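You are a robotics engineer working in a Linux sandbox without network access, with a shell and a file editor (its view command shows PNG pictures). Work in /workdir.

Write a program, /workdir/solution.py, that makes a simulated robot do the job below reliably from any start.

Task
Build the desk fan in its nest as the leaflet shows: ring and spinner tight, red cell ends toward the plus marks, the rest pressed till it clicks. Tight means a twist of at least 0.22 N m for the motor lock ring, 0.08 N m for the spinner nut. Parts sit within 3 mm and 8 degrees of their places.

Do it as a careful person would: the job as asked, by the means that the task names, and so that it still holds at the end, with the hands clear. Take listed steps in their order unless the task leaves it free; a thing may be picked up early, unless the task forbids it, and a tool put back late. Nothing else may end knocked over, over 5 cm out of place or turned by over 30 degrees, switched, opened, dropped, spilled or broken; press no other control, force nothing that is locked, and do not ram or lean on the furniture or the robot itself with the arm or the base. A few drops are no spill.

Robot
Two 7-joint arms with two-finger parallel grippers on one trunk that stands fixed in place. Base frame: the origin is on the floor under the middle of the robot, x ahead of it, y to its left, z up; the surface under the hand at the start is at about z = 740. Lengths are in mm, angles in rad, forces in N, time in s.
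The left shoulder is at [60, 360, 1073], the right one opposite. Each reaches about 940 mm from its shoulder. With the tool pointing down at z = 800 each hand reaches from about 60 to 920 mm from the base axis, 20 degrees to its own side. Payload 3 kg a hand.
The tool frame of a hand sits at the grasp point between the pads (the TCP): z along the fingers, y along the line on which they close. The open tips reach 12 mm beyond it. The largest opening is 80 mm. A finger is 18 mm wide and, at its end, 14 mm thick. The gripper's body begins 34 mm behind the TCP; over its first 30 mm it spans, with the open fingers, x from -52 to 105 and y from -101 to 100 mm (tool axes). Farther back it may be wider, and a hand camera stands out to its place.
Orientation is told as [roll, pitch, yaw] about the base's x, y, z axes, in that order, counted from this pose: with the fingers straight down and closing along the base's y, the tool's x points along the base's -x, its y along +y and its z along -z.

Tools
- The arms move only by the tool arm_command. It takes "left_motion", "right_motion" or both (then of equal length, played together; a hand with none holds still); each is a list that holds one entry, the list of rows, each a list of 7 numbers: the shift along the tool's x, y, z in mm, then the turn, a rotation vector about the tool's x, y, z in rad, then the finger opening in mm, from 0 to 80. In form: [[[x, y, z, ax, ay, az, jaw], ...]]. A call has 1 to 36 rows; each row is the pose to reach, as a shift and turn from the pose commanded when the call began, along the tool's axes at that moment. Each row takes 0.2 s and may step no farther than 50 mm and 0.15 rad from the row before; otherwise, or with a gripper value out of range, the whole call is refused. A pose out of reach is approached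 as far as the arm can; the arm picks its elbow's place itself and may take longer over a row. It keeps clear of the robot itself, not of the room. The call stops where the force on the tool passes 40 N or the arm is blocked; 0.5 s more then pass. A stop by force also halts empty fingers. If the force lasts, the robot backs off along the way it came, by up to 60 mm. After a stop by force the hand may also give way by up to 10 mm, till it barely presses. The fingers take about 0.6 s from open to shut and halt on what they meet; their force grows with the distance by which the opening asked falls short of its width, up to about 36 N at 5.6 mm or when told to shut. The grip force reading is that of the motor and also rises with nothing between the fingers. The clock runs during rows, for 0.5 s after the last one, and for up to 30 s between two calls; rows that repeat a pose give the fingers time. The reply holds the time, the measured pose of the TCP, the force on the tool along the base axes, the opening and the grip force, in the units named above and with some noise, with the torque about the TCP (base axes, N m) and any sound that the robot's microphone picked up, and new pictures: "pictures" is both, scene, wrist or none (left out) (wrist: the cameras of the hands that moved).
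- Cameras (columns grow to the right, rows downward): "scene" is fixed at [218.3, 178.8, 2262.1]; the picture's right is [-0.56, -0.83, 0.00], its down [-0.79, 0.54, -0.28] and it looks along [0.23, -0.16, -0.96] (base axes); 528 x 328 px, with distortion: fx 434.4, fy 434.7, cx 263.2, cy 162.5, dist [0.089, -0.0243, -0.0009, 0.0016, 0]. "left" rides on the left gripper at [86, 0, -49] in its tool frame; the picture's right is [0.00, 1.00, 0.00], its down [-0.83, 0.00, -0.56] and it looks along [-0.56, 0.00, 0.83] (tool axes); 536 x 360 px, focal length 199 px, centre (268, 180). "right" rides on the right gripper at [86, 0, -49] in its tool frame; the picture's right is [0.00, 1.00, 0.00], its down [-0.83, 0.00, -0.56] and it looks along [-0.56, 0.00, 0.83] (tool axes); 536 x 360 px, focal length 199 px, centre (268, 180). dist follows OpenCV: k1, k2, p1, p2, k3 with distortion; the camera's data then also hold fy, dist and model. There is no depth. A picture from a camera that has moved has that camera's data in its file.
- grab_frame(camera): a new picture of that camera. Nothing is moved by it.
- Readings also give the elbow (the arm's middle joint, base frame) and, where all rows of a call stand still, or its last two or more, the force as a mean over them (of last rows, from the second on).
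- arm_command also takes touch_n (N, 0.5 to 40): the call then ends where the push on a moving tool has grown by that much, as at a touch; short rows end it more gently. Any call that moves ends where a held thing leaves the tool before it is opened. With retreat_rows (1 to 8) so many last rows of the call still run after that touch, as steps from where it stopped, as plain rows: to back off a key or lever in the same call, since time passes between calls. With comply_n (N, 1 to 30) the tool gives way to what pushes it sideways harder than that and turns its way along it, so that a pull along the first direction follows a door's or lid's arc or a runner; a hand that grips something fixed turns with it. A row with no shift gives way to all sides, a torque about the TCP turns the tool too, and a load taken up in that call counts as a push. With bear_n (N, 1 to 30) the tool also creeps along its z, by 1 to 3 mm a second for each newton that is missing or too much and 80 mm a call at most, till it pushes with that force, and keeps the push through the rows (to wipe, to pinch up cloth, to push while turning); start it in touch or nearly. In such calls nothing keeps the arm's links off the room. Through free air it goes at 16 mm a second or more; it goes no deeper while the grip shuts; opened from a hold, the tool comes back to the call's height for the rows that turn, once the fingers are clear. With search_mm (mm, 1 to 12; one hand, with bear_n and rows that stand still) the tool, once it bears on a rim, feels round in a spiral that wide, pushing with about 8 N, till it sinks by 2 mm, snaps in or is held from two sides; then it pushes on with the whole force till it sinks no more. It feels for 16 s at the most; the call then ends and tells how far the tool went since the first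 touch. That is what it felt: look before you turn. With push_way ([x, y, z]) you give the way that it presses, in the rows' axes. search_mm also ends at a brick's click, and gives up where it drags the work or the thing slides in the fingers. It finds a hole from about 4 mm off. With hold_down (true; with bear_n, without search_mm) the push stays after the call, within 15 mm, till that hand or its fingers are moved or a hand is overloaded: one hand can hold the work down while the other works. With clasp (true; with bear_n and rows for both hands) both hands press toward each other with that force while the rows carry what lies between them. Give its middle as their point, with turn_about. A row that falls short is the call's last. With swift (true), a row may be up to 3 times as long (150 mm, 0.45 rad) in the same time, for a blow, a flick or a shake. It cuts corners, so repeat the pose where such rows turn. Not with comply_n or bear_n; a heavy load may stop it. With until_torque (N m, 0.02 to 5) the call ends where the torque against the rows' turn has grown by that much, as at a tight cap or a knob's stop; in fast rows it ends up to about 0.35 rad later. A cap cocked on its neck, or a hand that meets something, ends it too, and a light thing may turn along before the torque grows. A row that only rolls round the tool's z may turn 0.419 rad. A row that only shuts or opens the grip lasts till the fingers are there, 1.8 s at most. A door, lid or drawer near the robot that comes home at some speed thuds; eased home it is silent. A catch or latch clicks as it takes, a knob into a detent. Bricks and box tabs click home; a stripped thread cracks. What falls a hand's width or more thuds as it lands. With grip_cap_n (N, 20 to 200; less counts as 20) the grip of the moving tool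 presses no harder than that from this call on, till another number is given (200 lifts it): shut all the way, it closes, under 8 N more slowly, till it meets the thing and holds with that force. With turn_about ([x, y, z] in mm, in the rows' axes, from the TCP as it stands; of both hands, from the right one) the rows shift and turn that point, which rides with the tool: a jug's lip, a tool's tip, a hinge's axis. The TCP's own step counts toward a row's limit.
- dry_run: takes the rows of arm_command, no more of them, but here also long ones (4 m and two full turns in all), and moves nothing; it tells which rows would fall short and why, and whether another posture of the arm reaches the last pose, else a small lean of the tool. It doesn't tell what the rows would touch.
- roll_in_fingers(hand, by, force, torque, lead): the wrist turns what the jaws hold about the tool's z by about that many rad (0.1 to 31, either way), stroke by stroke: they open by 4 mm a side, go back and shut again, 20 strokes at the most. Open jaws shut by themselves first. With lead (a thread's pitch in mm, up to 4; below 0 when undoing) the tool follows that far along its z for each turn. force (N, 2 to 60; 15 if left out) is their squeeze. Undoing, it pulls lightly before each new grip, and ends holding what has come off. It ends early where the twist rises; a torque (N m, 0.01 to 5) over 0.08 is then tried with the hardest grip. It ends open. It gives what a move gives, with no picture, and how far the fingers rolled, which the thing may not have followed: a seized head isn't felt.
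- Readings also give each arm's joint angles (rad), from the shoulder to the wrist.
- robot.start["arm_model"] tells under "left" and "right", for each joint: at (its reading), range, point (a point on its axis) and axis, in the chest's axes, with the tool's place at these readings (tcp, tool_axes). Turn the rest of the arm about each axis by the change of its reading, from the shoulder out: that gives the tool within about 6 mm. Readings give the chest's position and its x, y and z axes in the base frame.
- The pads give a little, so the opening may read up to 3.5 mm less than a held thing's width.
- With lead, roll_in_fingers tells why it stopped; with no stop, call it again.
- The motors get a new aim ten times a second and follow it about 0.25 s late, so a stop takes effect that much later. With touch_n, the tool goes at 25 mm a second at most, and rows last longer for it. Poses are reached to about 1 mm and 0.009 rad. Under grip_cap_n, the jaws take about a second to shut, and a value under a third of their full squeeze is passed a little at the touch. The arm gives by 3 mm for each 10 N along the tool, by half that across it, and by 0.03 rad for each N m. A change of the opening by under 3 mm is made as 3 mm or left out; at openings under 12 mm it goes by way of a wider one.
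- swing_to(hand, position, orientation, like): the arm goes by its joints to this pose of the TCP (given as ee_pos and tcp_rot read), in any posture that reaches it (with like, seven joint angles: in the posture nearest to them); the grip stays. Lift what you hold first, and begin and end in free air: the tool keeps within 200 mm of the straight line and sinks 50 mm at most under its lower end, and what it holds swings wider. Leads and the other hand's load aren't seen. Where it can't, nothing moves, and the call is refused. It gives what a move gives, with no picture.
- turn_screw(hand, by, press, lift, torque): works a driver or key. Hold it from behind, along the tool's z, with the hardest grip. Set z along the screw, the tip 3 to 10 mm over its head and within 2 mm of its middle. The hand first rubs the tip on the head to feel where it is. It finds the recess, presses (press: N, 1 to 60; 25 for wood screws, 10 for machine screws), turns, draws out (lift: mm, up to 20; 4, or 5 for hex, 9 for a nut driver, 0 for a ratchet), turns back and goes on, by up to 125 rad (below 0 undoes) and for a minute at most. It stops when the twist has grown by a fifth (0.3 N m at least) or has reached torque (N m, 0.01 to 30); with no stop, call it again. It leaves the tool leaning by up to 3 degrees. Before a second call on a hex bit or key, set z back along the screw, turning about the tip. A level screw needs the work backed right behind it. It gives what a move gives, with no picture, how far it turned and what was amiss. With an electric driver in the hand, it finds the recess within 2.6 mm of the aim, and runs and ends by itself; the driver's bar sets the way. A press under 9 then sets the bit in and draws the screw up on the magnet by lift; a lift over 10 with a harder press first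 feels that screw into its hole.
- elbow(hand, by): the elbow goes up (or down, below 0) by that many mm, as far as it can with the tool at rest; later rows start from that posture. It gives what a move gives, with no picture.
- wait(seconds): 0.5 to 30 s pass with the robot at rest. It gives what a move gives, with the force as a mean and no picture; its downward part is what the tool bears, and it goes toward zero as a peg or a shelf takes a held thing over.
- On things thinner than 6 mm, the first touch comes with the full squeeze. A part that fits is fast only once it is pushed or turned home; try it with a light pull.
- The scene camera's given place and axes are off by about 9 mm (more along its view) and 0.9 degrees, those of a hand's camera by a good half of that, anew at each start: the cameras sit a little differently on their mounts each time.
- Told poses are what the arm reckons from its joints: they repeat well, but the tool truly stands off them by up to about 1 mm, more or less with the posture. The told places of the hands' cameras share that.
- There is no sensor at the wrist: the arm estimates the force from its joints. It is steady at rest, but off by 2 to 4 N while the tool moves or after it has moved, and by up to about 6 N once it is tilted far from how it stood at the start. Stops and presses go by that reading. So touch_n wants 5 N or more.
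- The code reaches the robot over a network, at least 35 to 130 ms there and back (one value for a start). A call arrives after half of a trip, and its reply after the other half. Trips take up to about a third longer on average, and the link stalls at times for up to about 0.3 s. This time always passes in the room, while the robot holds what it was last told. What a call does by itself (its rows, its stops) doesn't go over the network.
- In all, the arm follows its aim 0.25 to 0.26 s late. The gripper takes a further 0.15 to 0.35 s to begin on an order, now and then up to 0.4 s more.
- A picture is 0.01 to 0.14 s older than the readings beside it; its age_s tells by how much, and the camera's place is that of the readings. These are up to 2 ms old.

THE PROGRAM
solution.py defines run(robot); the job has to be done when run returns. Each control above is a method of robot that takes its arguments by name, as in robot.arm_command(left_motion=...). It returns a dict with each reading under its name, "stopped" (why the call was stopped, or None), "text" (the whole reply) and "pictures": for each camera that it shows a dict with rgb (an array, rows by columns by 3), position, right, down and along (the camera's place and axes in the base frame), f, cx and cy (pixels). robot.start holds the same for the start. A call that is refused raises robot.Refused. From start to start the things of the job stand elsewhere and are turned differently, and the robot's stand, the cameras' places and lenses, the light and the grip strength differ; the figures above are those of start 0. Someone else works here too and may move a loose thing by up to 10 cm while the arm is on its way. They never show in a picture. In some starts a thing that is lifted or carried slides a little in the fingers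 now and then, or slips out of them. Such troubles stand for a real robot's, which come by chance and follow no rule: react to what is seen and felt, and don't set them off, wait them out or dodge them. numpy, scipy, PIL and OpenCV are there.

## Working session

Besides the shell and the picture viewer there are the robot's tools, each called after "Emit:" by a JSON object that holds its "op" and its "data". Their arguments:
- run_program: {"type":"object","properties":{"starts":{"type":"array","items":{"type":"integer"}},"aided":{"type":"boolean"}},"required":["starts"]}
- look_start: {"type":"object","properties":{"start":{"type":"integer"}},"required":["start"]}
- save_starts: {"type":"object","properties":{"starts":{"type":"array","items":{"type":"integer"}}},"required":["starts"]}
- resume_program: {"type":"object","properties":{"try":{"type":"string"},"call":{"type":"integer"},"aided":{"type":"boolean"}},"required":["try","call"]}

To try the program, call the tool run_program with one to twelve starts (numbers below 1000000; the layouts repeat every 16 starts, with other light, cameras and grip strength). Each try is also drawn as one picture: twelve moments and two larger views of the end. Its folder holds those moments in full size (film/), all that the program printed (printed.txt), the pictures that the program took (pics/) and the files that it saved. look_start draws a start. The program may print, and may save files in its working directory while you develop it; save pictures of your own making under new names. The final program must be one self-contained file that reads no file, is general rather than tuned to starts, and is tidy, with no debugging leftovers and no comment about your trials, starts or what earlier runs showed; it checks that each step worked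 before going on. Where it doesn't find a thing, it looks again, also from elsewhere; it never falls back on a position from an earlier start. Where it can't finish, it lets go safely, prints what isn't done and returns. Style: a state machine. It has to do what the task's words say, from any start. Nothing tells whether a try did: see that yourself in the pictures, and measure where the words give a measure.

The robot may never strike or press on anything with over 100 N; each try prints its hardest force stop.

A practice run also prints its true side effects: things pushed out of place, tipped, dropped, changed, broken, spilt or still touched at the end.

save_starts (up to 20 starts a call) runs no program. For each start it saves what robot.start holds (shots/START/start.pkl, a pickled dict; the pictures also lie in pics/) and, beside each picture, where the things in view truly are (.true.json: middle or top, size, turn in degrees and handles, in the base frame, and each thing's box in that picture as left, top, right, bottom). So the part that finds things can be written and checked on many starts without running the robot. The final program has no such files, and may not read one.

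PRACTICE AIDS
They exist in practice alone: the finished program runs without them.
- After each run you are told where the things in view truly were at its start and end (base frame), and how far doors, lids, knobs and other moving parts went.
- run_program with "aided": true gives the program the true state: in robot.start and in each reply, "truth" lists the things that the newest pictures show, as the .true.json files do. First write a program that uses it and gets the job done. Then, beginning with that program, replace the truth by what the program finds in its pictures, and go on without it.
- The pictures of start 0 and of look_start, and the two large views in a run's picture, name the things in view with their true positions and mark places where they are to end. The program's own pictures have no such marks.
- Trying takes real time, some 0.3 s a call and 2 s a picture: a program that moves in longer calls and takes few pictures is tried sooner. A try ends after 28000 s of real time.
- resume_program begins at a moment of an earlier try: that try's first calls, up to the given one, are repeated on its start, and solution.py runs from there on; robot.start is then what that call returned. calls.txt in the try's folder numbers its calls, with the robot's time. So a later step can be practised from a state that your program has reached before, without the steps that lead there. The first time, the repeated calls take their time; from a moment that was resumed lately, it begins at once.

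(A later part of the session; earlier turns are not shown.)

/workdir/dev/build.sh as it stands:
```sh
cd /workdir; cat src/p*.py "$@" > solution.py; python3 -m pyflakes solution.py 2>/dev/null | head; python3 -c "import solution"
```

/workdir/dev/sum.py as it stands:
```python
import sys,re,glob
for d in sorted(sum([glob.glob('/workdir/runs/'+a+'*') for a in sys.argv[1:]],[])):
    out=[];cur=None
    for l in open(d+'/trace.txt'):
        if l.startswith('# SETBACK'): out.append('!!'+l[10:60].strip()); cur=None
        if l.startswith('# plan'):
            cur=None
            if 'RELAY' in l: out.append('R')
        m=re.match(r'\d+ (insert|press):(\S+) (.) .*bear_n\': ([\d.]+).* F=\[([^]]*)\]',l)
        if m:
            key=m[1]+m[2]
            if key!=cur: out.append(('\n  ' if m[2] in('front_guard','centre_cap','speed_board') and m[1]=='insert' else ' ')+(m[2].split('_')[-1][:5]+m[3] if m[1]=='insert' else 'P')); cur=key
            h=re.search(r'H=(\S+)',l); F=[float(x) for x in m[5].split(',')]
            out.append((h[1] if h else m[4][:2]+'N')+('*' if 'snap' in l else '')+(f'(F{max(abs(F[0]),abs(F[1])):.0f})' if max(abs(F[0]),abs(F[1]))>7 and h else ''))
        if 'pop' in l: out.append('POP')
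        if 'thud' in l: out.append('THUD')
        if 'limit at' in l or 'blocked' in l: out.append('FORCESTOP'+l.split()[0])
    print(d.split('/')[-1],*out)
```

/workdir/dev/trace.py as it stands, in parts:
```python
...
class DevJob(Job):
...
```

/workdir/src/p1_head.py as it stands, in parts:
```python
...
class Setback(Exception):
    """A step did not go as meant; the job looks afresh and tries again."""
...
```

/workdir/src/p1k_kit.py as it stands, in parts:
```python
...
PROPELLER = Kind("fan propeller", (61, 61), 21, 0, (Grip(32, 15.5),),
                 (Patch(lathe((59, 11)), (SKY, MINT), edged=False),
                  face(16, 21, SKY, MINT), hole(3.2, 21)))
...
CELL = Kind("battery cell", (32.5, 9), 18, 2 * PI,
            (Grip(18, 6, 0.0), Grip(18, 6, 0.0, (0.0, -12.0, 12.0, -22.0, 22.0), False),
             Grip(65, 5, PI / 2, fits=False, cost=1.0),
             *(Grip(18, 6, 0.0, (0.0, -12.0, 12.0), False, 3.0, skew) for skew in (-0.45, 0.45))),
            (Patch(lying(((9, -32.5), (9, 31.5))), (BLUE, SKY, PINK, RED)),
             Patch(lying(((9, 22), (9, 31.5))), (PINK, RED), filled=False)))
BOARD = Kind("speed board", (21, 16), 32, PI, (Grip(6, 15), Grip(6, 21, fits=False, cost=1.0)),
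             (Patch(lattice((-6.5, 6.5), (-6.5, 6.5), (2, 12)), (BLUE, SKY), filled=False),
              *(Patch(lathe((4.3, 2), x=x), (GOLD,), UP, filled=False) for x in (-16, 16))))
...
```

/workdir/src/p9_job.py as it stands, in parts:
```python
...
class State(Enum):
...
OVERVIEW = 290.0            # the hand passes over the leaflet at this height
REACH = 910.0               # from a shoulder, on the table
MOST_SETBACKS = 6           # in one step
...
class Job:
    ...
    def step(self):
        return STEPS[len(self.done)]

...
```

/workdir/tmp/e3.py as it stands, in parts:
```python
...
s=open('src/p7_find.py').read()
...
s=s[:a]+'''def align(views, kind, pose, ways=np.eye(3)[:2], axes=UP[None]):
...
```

```bash
cd /workdir; for d in 4 5; do echo == $d; sed -n '/TIPPED/,$p' runs/023_start$d/trace.txt | grep -E "^# (plan|SETB)" | sed 's/ cpu.*//; s/^# plan //' | cut -c1-90 | head -60; done; python3 dev/sum.py 023_start5;  grep -n "SETBACK press" -B32 runs/023_start5/trace.txt | cut -c1-250
```

```text
== 4
0 right final [ 466. -243.  769.] 28 44.0 yaw 0.24 pitch 0.00 -> [586. -20. 749.] yaw -0.0
0 right final [ 593. -460.  758.] 52.5 68.5 yaw 0.52 pitch 0.00 -> [586. -19. 756.] yaw 1.
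0 right final [ 654. -248.  768.] 32 48.0 yaw 1.05 pitch 0.00 -> [587. -20. 778.] yaw 1.31
1 left RELAY [ 379. -349.  759.] 25.6 41.6 yaw -1.61 pitch -0.13 -> [ 370. -280.  740.] ya
1 left RELAY [ 369. -279.  761.] 25.6 41.6 yaw -2.65 pitch -0.50 -> [ 387. -269.  750.] ya
0 left final [ 374. -275.  756.] 26 42.0 yaw -1.83 pitch 0.00 -> [585. -19. 799.] yaw -1.3
0 left final [566. 213. 784.] 42 58.0 yaw -1.17 pitch 0.00 -> [586. -20. 786.] yaw -1.31 c
1 left RELAY [369. 106. 757.] 16.0 24.0 yaw -2.38 pitch 0.85 -> [357.  94. 751.] yaw -2.38
0 left final [364. 101. 755.] 16 32.0 yaw -2.62 pitch 0.00 -> [647.  42. 790.] yaw -2.36 c
0 left final [ 434. -154.  755.] 16 32.0 yaw -1.57 pitch 0.00 -> [647. -81. 790.] yaw -0.7
0 left final [346. -51. 755.] 16 32.0 yaw -1.05 pitch 0.00 -> [524.  42. 790.] yaw -0.79 c
1 left RELAY [686. 343. 757.] 16.0 32.0 yaw -1.57 pitch 0.85 -> [686. 327. 751.] yaw -1.57
0 left final [686. 337. 755.] 16 32.0 yaw -1.57 pitch 0.00 -> [524. -81. 790.] yaw -2.36 c
1 left RELAY [446. 232. 763.] 30.0 46.0 yaw -2.33 pitch 0.85 -> [431. 216. 750.] yaw -2.33
0 left final [442. 228. 754.] 30 46.0 yaw -1.05 pitch 0.00 -> [586. -20. 827.] yaw -1.31 c
0 right RELAY [ 746. -165.  757.] 65 80.0 yaw -0.13 pitch 0.00 -> [ 650. -260.  740.] yaw 
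0 right final [ 650. -260.  758.] 18 34.0 yaw 1.44 pitch 0.00 -> [463. -79. 750.] yaw 1.57
0 right final [ 426. -464.  758.] 18 34.0 yaw 1.14 pitch 0.00 -> [463.  39. 750.] yaw 1.57
0 right final [ 778. -326.  767.] 6 22.0 yaw -1.10 pitch 0.00 -> [462. -20. 755.] yaw 0.52
0 right final [ 779. -324.  767.] 6 22.0 yaw -0.93 pitch 0.00 -> [462. -20. 755.] yaw -0.0
0 left final [567. 383. 766.] 48 64.0 yaw -0.45 pitch 0.13 -> [461. -20. 756.] yaw -1.57 c
0 right final [353. 149. 756.] 24 40.0 yaw 0.52 pitch 0.00 -> [463. -19. 777.] yaw 0.26 co
== 5
0 left final [516.  29. 769.] 28 44.0 yaw -1.63 pitch 0.00 -> [736.  80. 749.] yaw 0.00 co
2 right RELAY [ 656. -113.  758.] 52.6 68.6 yaw 2.09 pitch -0.50 -> [ 665. -128.  766.] ya
1 right RELAY [ 655. -117.  774.] 52.6 68.6 yaw 2.09 pitch 0.85 -> [638. -88. 750.] yaw 2.
2 right RELAY [ 653. -115.  758.] 52.6 68.6 yaw 2.09 pitch -0.50 -> [ 662. -130.  766.] ya
1 right RELAY [ 652. -119.  774.] 52.6 68.6 yaw 2.08 pitch -0.50 -> [ 669. -148.  750.] ya
0 left final [ 654. -124.  758.] 52.5 68.5 yaw -1.57 pitch 0.00 -> [736.  80. 756.] yaw -1
0 right final [ 802. -158.  769.] 32 48.0 yaw 0.79 pitch -0.24 -> [735.  77. 778.] yaw 1.0
2 right RELAY [ 562. -281.  757.] 25.6 41.6 yaw -0.79 pitch -0.50 -> [ 550. -270.  752.] y
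1 right RELAY [ 558. -278.  761.] 25.6 41.6 yaw -0.77 pitch -0.50 -> [ 543. -264.  750.] y
0 right RELAY [ 557. -280.  756.] 26 42.0 yaw -0.00 pitch 0.00 -> [ 630. -140.  740.] yaw 
0 left final [ 630. -140.  756.] 26 42.0 yaw -1.57 pitch 0.00 -> [736.  81. 799.] yaw -1.3
0 left final [836. 305. 785.] 42 58.0 yaw -0.96 pitch -0.13 -> [736.  80. 786.] yaw -1.04 
0 left final [639. 229. 755.] 16 32.0 yaw -1.83 pitch 0.00 -> [798. 140. 790.] yaw -2.36 c
1 left RELAY [518. 243. 757.] 16.0 32.0 yaw 0.78 pitch -0.50 -> [507. 232. 751.] yaw 0.78 
0 left final [514. 238. 757.] 16 32.0 yaw -2.88 pitch 0.26 -> [797.  17. 790.] yaw 2.61 co
0 left final [582. 369. 755.] 16 32.0 yaw 0.26 pitch 0.00 -> [675. 141. 790.] yaw -0.79 co
0 left final [603. 402. 755.] 16 32.0 yaw -1.57 pitch 0.00 -> [674.  17. 790.] yaw -2.10 c
# SETBACK press it is not in its place
# SETBACK choose it is nowhere to be seen
# SETBACK choose it is nowhere to be seen
# SETBACK choose it is nowhere to be seen
# SETBACK choose it is nowhere to be seen
023_start5  motorl 1.2 0.1  P 8N R R R R  ringl 4.4  P 8N  proper 0.2 0.2  P 8N R R R  nutl 5.3  P 8N 
  guardl -0.2 -0.2  P 8N  capl 0.1 -1.0* R  capl -0.5 -0.7  P 8N 13N*  capl 0.1 -1.0*  capl 4.3 4.2  P 8N !!press it is not in its place !!choose it is nowhere to be seen !!choose it is nowhere to be seen !!choose it is nowhere to be seen !!choose it is nowhere to be seen
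954-909 insert:retaining_cap l t=2161.4 n=6 {'bear_n': 8} p=[675.2, 140.4, 805.0] r=[0.002, 0.002, -0.789] F=[-1.2, 3.0, 7.5] Tz=-0.14 w=15.0 q3=-0.07 H=0.1 
955-910 insert:retaining_cap l t=2163.5 n=8 {'bear_n': 11.5} p=[674.8, 140.8, 803.9] r=[0.002, 0.003, -0.787] F=[-5.0, 4.3, 9.4] Tz=0.02 w=15.0 q3=-0.07 H=-1.0 heard: snap
956-911 insert:retaining_cap l t=2165.5 n=3  p=[674.7, 140.8, 803.9] r=[0.002, 0.002, -0.789] F=[-0.5, 2.4, 2.0] Tz=0.01 w=23.0 q3=-0.07 
957-912 insert:retaining_cap l t=2167.0 n=5  p=[674.9, 139.9, 830.6] r=[0.002, 0.002, -0.789] F=[1.1, 0.2, -0.3] Tz=-0.07 w=23.0 q3=-0.072 
958-# plan 0 left final [603. 402. 755.] 16 32.0 yaw -1.57 pitch 0.00 -> [674.  17. 790.] yaw -2.10 cost 1.8 cpu 0.4
959-913 measure:retaining_cap l t=2168.4 n=2  p=[675.5, 140.7, 889.6] r=[0.002, 0.002, -0.787] F=[-1.7, 0.2, 0.7] Tz=0.06 w=23.0 q3=-0.075 
960-914 measure:retaining_cap l t=2171.4 n=12  p=[601.5, 62.3, 890.4] r=[-0.002, -0.002, -2.103] F=[1.5, 1.8, 0.7] Tz=0.13 w=79.8 q3=0.202 
961-915 measure:retaining_cap l t=2172.3 n=2 {'pictures': 'wrist'} p=[601.8, 62.7, 859.6] r=[-0.002, -0.002, -2.101] F=[0.1, 0.9, 0.6] Tz=-0.06 w=79.8 q3=0.194 
962-# fan left [735.55  78.79] -0.0065 goal [673.65  17.69]
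963-916 approach:retaining_cap l t=2173.1 n=1  p=[601.6, 62.8, 889.3] r=[-0.002, -0.002, -2.101] F=[0.8, 2.5, 0.4] Tz=0.08 w=79.8 q3=0.208 
964-917 approach:retaining_cap l t=2175.4 n=9  p=[603.2, 346.5, 889.7] r=[0.001, -0.003, -1.576] F=[0.4, 0.3, 0.9] Tz=0.25 w=79.8 q3=-0.021 
965-918 approach:retaining_cap l t=2177.2 n=6 {'pictures': 'wrist'} p=[603.0, 345.6, 794.5] r=[0.0, -0.002, -1.567] F=[-0.1, 1.7, 1.4] Tz=0.2 w=79.8 q3=-0.01 
966-919 approach:retaining_cap l t=2178.3 n=3 {'pictures': 'wrist'} p=[603.2, 402.2, 784.5] r=[0.0, -0.002, -1.567] F=[1.3, 2.2, 0.4] Tz=-0.01 w=79.8 q3=-0.012 
967-920 pick:retaining_cap l t=2179.9 n=1  p=[602.1, 402.4, 770.6] r=[-0.002, -0.002, -1.575] F=[1.3, 2.1, 0.8] Tz=0.0 w=31.6 q3=-0.009 
968-921 pick:retaining_cap l t=2181.4 n=5 {'touch_n': 12} p=[602.6, 402.5, 759.7] r=[-0.002, -0.002, -1.575] F=[1.5, 0.6, 3.2] Tz=0.14 w=31.6 q3=-0.007 
969-922 pick:retaining_cap l t=2182.2 n=1 {'touch_n': 12} p=[602.7, 402.6, 755.0] r=[-0.002, -0.002, -1.575] F=[0.4, 1.5, 2.2] Tz=0.01 w=31.6 q3=-0.007 
970-923 pick:retaining_cap l t=2183.7 n=3  p=[602.6, 402.5, 755.0] r=[0.005, 0.004, -1.574] F=[0.5, 0.9, 1.8] Tz=0.07 w=14.8 q3=-0.01 
971-924 carry:retaining_cap l t=2185.7 n=7  p=[602.6, 402.9, 843.5] r=[0.005, 0.004, -1.574] F=[-0.2, -1.2, -1.4] Tz=0.09 w=14.8 q3=-0.005 H=38.5 
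972-925 carry:retaining_cap l t=2189.0 n=14  p=[672.2, 14.5, 843.3] r=[0.009, 0.0, -2.1] F=[-0.1, 3.0, 2.7] Tz=0.09 w=14.8 q3=0.176 H=38.3 
973-926 insert:retaining_cap l t=2189.7 n=1  p=[672.6, 14.0, 830.9] r=[0.01, 0.0, -2.1] F=[0.0, 1.5, 1.9] Tz=0.07 w=14.8 q3=0.175 H=25.9 
974-927 insert:retaining_cap l t=2191.5 n=6 {'touch_n': 9} p=[671.9, 14.7, 817.1] r=[0.002, 0.003, -2.099] F=[-0.9, 1.3, 2.5] Tz=0.15 w=14.8 q3=0.141 H=12.1 
975-928 insert:retaining_cap l t=2193.4 n=7 {'touch_n': 7} p=[673.1, 14.1, 809.7] r=[0.005, 0.005, -2.107] F=[0.1, 2.6, 2.5] Tz=0.14 w=14.8 q3=0.141 H=4.7 stopped in row 7 (left hand): the force on the tool changed by as much as was asked; the comman
976-929 insert:retaining_cap l t=2195.1 n=6 {'bear_n': 8} p=[672.8, 13.9, 809.3] r=[0.009, 0.007, -2.107] F=[0.1, 1.7, 7.7] Tz=-0.11 w=14.8 q3=0.141 H=4.3 
977-930 insert:retaining_cap l t=2197.3 n=8 {'bear_n': 11.5} p=[673.0, 13.3, 809.2] r=[0.01, 0.007, -2.107] F=[0.4, 1.1, 10.7] Tz=-0.12 w=14.8 q3=0.141 H=4.2 
978-931 insert:retaining_cap l t=2199.7 n=3  p=[672.9, 13.5, 809.4] r=[0.01, 0.007, -2.107] F=[0.5, 1.3, 1.2] Tz=-0.02 w=23.8 q3=0.141 
979-932 insert:retaining_cap l t=2201.2 n=5  p=[671.8, 14.6, 832.5] r=[0.01, 0.007, -2.107] F=[0.8, 1.1, -0.5] Tz=-0.08 w=23.8 q3=0.15 
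980-933 insert:retaining_cap l t=2201.9 n=1  p=[673.7, 12.8, 840.3] r=[0.002, 0.004, -2.107] F=[-0.4, -0.1, -1.2] Tz=0.06 w=23.8 q3=0.154 
981-# press at [673.7  17.7 815. ] yaw -2.11 pitch 0.00
982-934 press:retaining_cap l t=2203.2 n=1  p=[673.8, 17.9, 837.3] r=[-0.002, -0.003, -2.107] F=[0.5, -0.1, 2.0] Tz=0.05 w=0.0 q3=0.157 
983-935 press:retaining_cap l t=2204.2 n=2 {'touch_n': 9} p=[674.2, 17.5, 823.8] r=[-0.002, -0.003, -2.108] F=[0.2, 1.9, 0.9] Tz=0.13 w=0.0 q3=0.155 
984-936 press:retaining_cap l t=2206.8 n=10 {'bear_n': 8} p=[673.7, 17.3, 810.9] r=[-0.002, -0.003, -2.107] F=[0.4, 3.6, 6.8] Tz=0.04 w=0.0 q3=0.154 
985-937 press:retaining_cap l t=2208.3 n=5  p=[673.9, 17.2, 839.4] r=[-0.002, -0.003, -2.107] F=[0.2, 1.8, -0.2] Tz=0.2 w=0.0 q3=0.162 
986:# SETBACK press it is not in its place
```

```bash
cd /workdir; sed -i 's/^REACH = 910.0/REACH = 860.0/' src/p9_job.py; cat > dev/force.py <<'E'

MOST_SETBACKS=5
SEEN=set()
def once(key):
    if key in SEEN: return False
    SEEN.add(key); return True
_roll=Job.roll
def roll(s,by,**o):
    r=_roll(s,by,**o)
    if by>0 and once(('roll',s.step.kind.name)): raise Setback('dev: interrupted')
    return r
Job.roll=roll
_press=DevJob.press
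def press(s):
    k=s.step.kind
    if (not s.step.click or s.link.clicks==0) and once(('out',k.name)):
        s.high=0 if not s.step.click else 3; return State.TAKE_OUT
    if k in(PROPELLER,BOARD,CELL) and once(('p',k.name)): raise Setback('dev: interrupted')
    return _press(s)
DevJob.press=press
E
sh dev/build.sh dev/trace.py dev/force.py
```

```text
(no output)
```

Emit:
{"op": "run_program", "data": {"starts": [8], "aided": true}}

```text
start 8: the program ran to its end; ended at 2546 s after 864 calls; force stops 0; side effects: none; picture: runs/024_start8/film.png
truly, at the start (base frame, mm): fan motor middle [429.0, -135.0, 769.0], turned 79.0 degrees; fan propeller middle [741.0, -112.0, 750.0], turned -29.0 degrees; front guard middle [709.0, 360.0, 763.0], turned -92.0 degrees; speed board middle [559.0, -40.0, 756.0], turned -59.0 degrees; motor lock ring middle [434.0, 69.0, 750.0], turned 60.0 degrees; spinner nut middle [448.0, -208.0, 747.0], turned -68.0 degrees; centre cap middle [421.0, 355.0, 745.0], turned 147.0 degrees; retaining cap middle [487.0, 474.0, 746.0], turned -13.0 degrees; retaining cap middle [554.0, 280.0, 746.0], turned 178.0 degrees; retaining cap middle [518.0, 427.0, 746.0], turned -177.0 degrees; retaining cap middle [406.0, 444.0, 746.0], turned -60.0 degrees; battery cell middle [603.0, -353.0, 749.0], turned -37.0 degrees; battery cell middle [754.0, -313.0, 749.0], turned -62.0 degrees; foot cover middle [651.0, 497.0, 750.0], turned -2.0 degrees; speed knob middle [481.0, 263.0, 748.0], turned 29.0 degrees; desk fan body middle [598.0, 130.0, 773.0], turned -90.0 degrees
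truly, at the end (base frame, mm): fan propeller middle [639.0, 129.0, 788.0], turned -14.0 degrees; front guard middle [636.0, 129.0, 809.0], turned -90.0 degrees; speed board middle [512.0, 129.0, 771.0], turned -90.0 degrees; motor lock ring middle [636.0, 129.0, 766.0], turned -54.0 degrees; retaining cap middle [574.0, 191.0, 797.0], turned -42.0 degrees; retaining cap middle [697.0, 191.0, 797.0], turned 148.0 degrees; foot cover middle [512.0, 129.0, 766.0], turned -90.0 degrees; speed knob middle [512.0, 129.0, 784.0], turned 89.0 degrees
fan motor: it has stuck, and is taken out again
motor lock ring: dev: interrupted
motor lock ring: it has stuck, and is taken out again
fan propeller: it has stuck, and is taken out again
fan propeller: dev: interrupted
spinner nut: dev: interrupted
spinner nut: it has stuck, and is taken out again
front guard: it has stuck, and is taken out again
battery cell: it has stuck, and is taken out again
battery cell: dev: interrupted
speed board: it has stuck, and is taken out again
speed board: dev: interrupted
foot cover: it has stuck, and is taken out again
The fan is built.
clock 2545.9 calls 864
```

```bash
cd /workdir; python3 dev/sum.py 024; grep -E "^[0-9]+ (take_out|screw):" runs/024_start8/trace.txt | grep -E "by'" | sed 's/ r=\[[^]]*\]//; s/ q3=[^ ]*//; s/F=\[[^]]*\]//' | cut -c1-330
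```

```text
024_start8  motorl -0.1 -0.1 !!take_out it has stuck, and is taken out again  motorl 11.1 -0.2  P 8N  ringr 4.2 !!screw dev: interrupted !!take_out it has stuck, and is taken out again  ringr 3.8  P 8N  proper -0.2 -0.2 !!take_out it has stuck, and is taken out again  proper -0.3 0.0  P 8N  nutr 4.8 !!screw dev: interrupted !!take_out it has stuck, and is taken out again  nutr 5.5  P 8N 
  guardl -0.2 -0.3 !!take_out it has stuck, and is taken out again 
  guardl -0.1 -0.1  P 8N  capl -0.2 -1.4*  capl 0.0 -1.1*  capl 0.1 -1.0*  capl 0.2 -0.8* 
  capl 0.7 -0.3*  cellr 5.6 !!take_out it has stuck, and is taken out again  cellr 5.6  P 8N*  cellr 5.4  P 8N 22N* 
  boardl -0.3 -0.3 !!take_out it has stuck, and is taken out again 
  boardl -0.5 -0.5  P 8N  coverl 0.7 !!take_out it has stuck, and is taken out again  coverl 0.7  P 8N 30N*  knobl 0.5 -0.7*
158 screw:motor_lock_ring r t=366.3 n=0 {'by': 9.42477796076938, 'force': 30, 'lead': 2, 'torque': 0.3} p=[634.9, 130.1, 776.3]  Tz=0.12 w=65.8 fingers rolled: 9.425 | strokes: 5
168 screw:motor_lock_ring r t=426.3 n=0 {'by': 9.42477796076938, 'force': 30, 'lead': 2, 'torque': 0.3} p=[635.0, 129.3, 775.9]  Tz=0.16 w=65.8 fingers rolled: 9.425 | strokes: 5
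170 screw:motor_lock_ring r t=439.8 n=0 {'by': 9.42477796076938, 'force': 30, 'lead': 2, 'torque': 0.3} p=[635.1, 129.0, 775.6]  Tz=-0.03 w=65.8 fingers rolled: 0.192 | strokes: 2 | stopped: the twist at the wrist rose to the torque asked for
172 screw:motor_lock_ring r t=453.2 n=0 {'by': 9.42477796076938, 'force': 30, 'lead': 2, 'torque': 0.3} p=[635.0, 127.8, 776.0]  Tz=0.08 w=66.1 fingers rolled: 0.017 | strokes: 2 | stopped: the twist at the wrist rose to the torque asked for
178 take_out:motor_lock_ring r t=513.1 n=0 {'by': -9.42477796076938, 'force': 30, 'lead': -2} p=[634.3, 129.0, 778.6]  Tz=0.05 w=66.1 fingers rolled: -9.425 | strokes: 5
180 take_out:motor_lock_ring r t=566.0 n=0 {'by': -9.42477796076938, 'force': 30, 'lead': -2} p=[634.7, 129.1, 782.3]  Tz=0.06 w=66.1 fingers rolled: -9.425 | strokes: 5
182 take_out:motor_lock_ring r t=575.5 n=0 {'by': -9.42477796076938, 'force': 30, 'lead': -2} p=[635.2, 128.5, 787.0]  Tz=0.06 w=52.0 fingers rolled: -2.793 | strokes: 2 | stopped: it has come off its thread and is still held
237 screw:motor_lock_ring r t=741.1 n=0 {'by': 9.42477796076938, 'force': 30, 'lead': 2, 'torque': 0.3} p=[635.3, 129.4, 776.5]  Tz=-0.04 w=66.1 fingers rolled: 9.425 | strokes: 5
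239 screw:motor_lock_ring r t=782.5 n=0 {'by': 9.42477796076938, 'force': 30, 'lead': 2, 'torque': 0.3} p=[635.4, 128.9, 774.4]  Tz=0.06 w=66.1 fingers rolled: 9.425 | strokes: 5
241 screw:motor_lock_ring r t=796.1 n=0 {'by': 9.42477796076938, 'force': 30, 'lead': 2, 'torque': 0.3} p=[634.5, 128.9, 774.3]  Tz=-0.11 w=66.1 fingers rolled: 0.192 | strokes: 2 | stopped: the twist at the wrist rose to the torque asked for
243 screw:motor_lock_ring r t=810.0 n=0 {'by': 9.42477796076938, 'force': 30, 'lead': 2, 'torque': 0.3} p=[634.4, 128.3, 773.8]  Tz=-0.02 w=65.8 fingers rolled: 0.017 | strokes: 2 | stopped: the twist at the wrist rose to the torque asked for
338 screw:spinner_nut r t=1029.8 n=0 {'by': 9.42477796076938, 'force': 20, 'lead': 1, 'torque': 0.12} p=[635.3, 129.3, 818.8]  Tz=0.01 w=39.1 fingers rolled: 9.425 | strokes: 5
348 screw:spinner_nut r t=1088.8 n=0 {'by': 9.42477796076938, 'force': 20, 'lead': 1, 'torque': 0.12} p=[635.4, 128.9, 816.0]  Tz=-0.03 w=39.1 fingers rolled: 9.425 | strokes: 5
350 screw:spinner_nut r t=1130.2 n=0 {'by': 9.42477796076938, 'force': 20, 'lead': 1, 'torque': 0.12} p=[635.2, 128.9, 814.5]  Tz=0.1 w=39.1 fingers rolled: 9.425 | strokes: 5
352 screw:spinner_nut r t=1179.2 n=0 {'by': 9.42477796076938, 'force': 20, 'lead': 1, 'torque': 0.12} p=[635.1, 129.1, 813.0]  Tz=0.15 w=39.1 fingers rolled: 9.093 | strokes: 6 | stopped: the twist at the wrist rose to the torque asked for
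354 screw:spinner_nut r t=1193.1 n=0 {'by': 9.42477796076938, 'force': 20, 'lead': 1, 'torque': 0.12} p=[635.2, 128.2, 812.4]  Tz=-0.02 w=39.4 fingers rolled: 0.035 | strokes: 2 | stopped: the twist at the wrist rose to the torque asked for
360 take_out:spinner_nut r t=1260.0 n=0 {'by': -9.42477796076938, 'force': 20, 'lead': -1} p=[634.8, 129.1, 817.2]  Tz=0.11 w=39.1 fingers rolled: -9.425 | strokes: 6
362 take_out:spinner_nut r t=1312.2 n=0 {'by': -9.42477796076938, 'force': 20, 'lead': -1} p=[634.7, 130.3, 819.8]  Tz=0.06 w=39.1 fingers rolled: -9.425 | strokes: 5
364 take_out:spinner_nut r t=1364.6 n=0 {'by': -9.42477796076938, 'force': 20, 'lead': -1} p=[634.7, 130.0, 821.4]  Tz=0.09 w=39.1 fingers rolled: -9.425 | strokes: 5
366 take_out:spinner_nut r t=1417.8 n=0 {'by': -9.42477796076938, 'force': 20, 'lead': -1} p=[635.0, 129.9, 823.5]  Tz=0.1 w=39.1 fingers rolled: -9.425 | strokes: 5
368 take_out:spinner_nut r t=1427.6 n=0 {'by': -9.42477796076938, 'force': 20, 'lead': -1} p=[634.1, 130.7, 829.8]  Tz=-0.02 w=25.1 fingers rolled: -2.793 | strokes: 2 | stopped: it has come off its thread and is still held
421 screw:spinner_nut r t=1581.3 n=0 {'by': 9.42477796076938, 'force': 20, 'lead': 1, 'torque': 0.12} p=[635.6, 130.2, 819.6]  Tz=0.03 w=39.1 fingers rolled: 9.425 | strokes: 5
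423 screw:spinner_nut r t=1622.8 n=0 {'by': 9.42477796076938, 'force': 20, 'lead': 1, 'torque': 0.12} p=[635.4, 129.9, 817.9]  Tz=0.04 w=39.1 fingers rolled: 9.425 | strokes: 5
425 screw:spinner_nut r t=1663.8 n=0 {'by': 9.42477796076938, 'force': 20, 'lead': 1, 'torque': 0.12} p=[634.9, 129.8, 816.3]  Tz=-0.08 w=39.0 fingers rolled: 9.425 | strokes: 5
427 screw:spinner_nut r t=1712.9 n=0 {'by': 9.42477796076938, 'force': 20, 'lead': 1, 'torque': 0.12} p=[635.2, 130.0, 814.5]  Tz=0.04 w=39.1 fingers rolled: 9.093 | strokes: 6 | stopped: the twist at the wrist rose to the torque asked for
429 screw:spinner_nut r t=1726.1 n=0 {'by': 9.42477796076938, 'force': 20, 'lead': 1, 'torque': 0.12} p=[634.9, 130.2, 814.4]  Tz=0.04 w=39.3 fingers rolled: 0.035 | strokes: 2 | stopped: the twist at the wrist rose to the torque asked for
```

View /workdir/runs/024_start8/film.png

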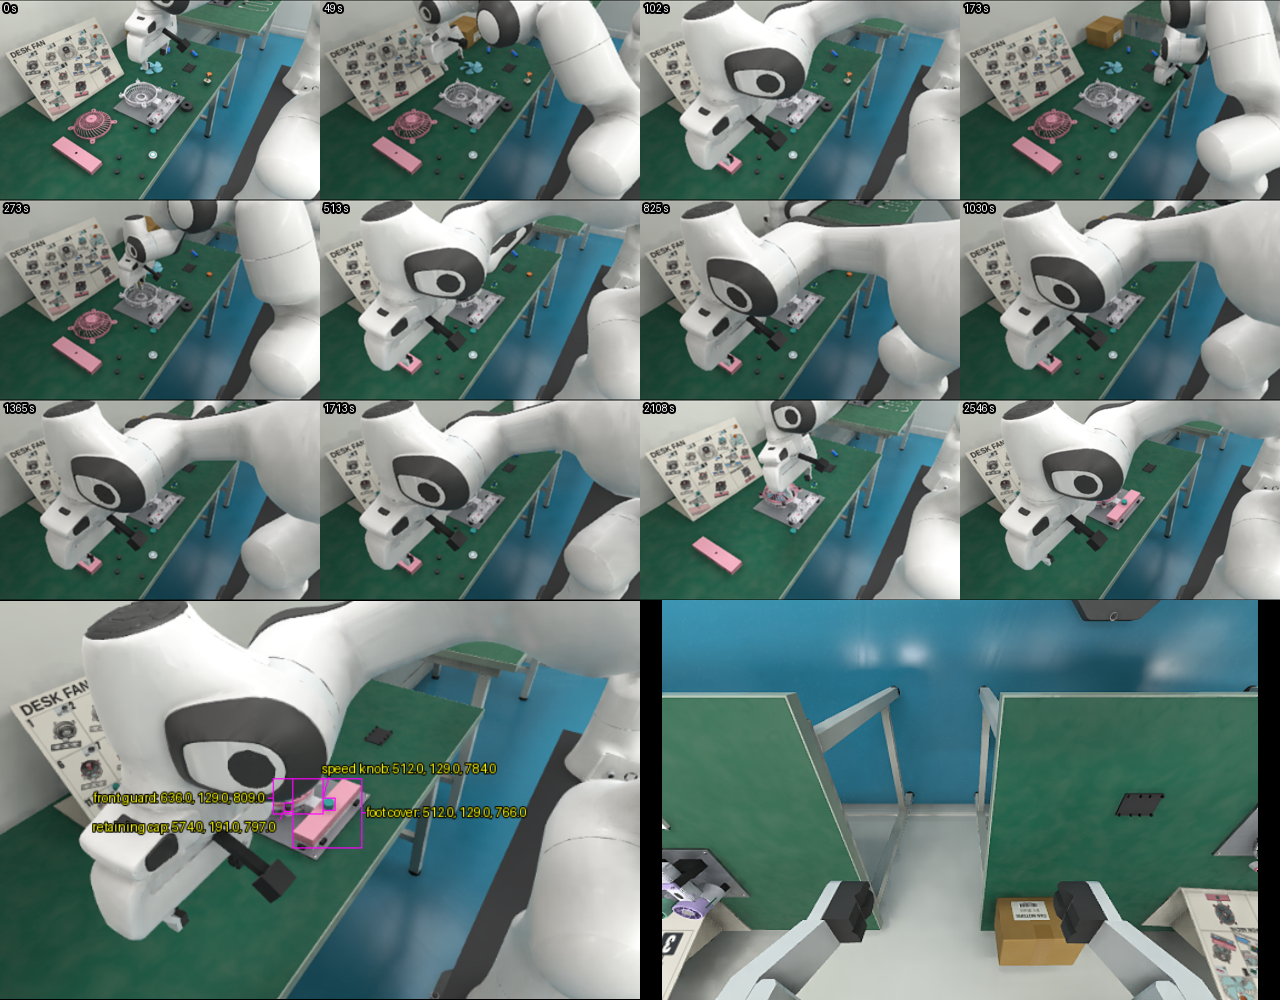

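```bash
cd /workdir; sed -i '/^MOST_SETBACKS=2/d' dev/trace.py; sh dev/build.sh dev/trace.py; df -h /workdir | tail -1; du -sh runs
```

```text
/dev/vda        252G  4.9G   77G   7% /
3.2G	runs
```

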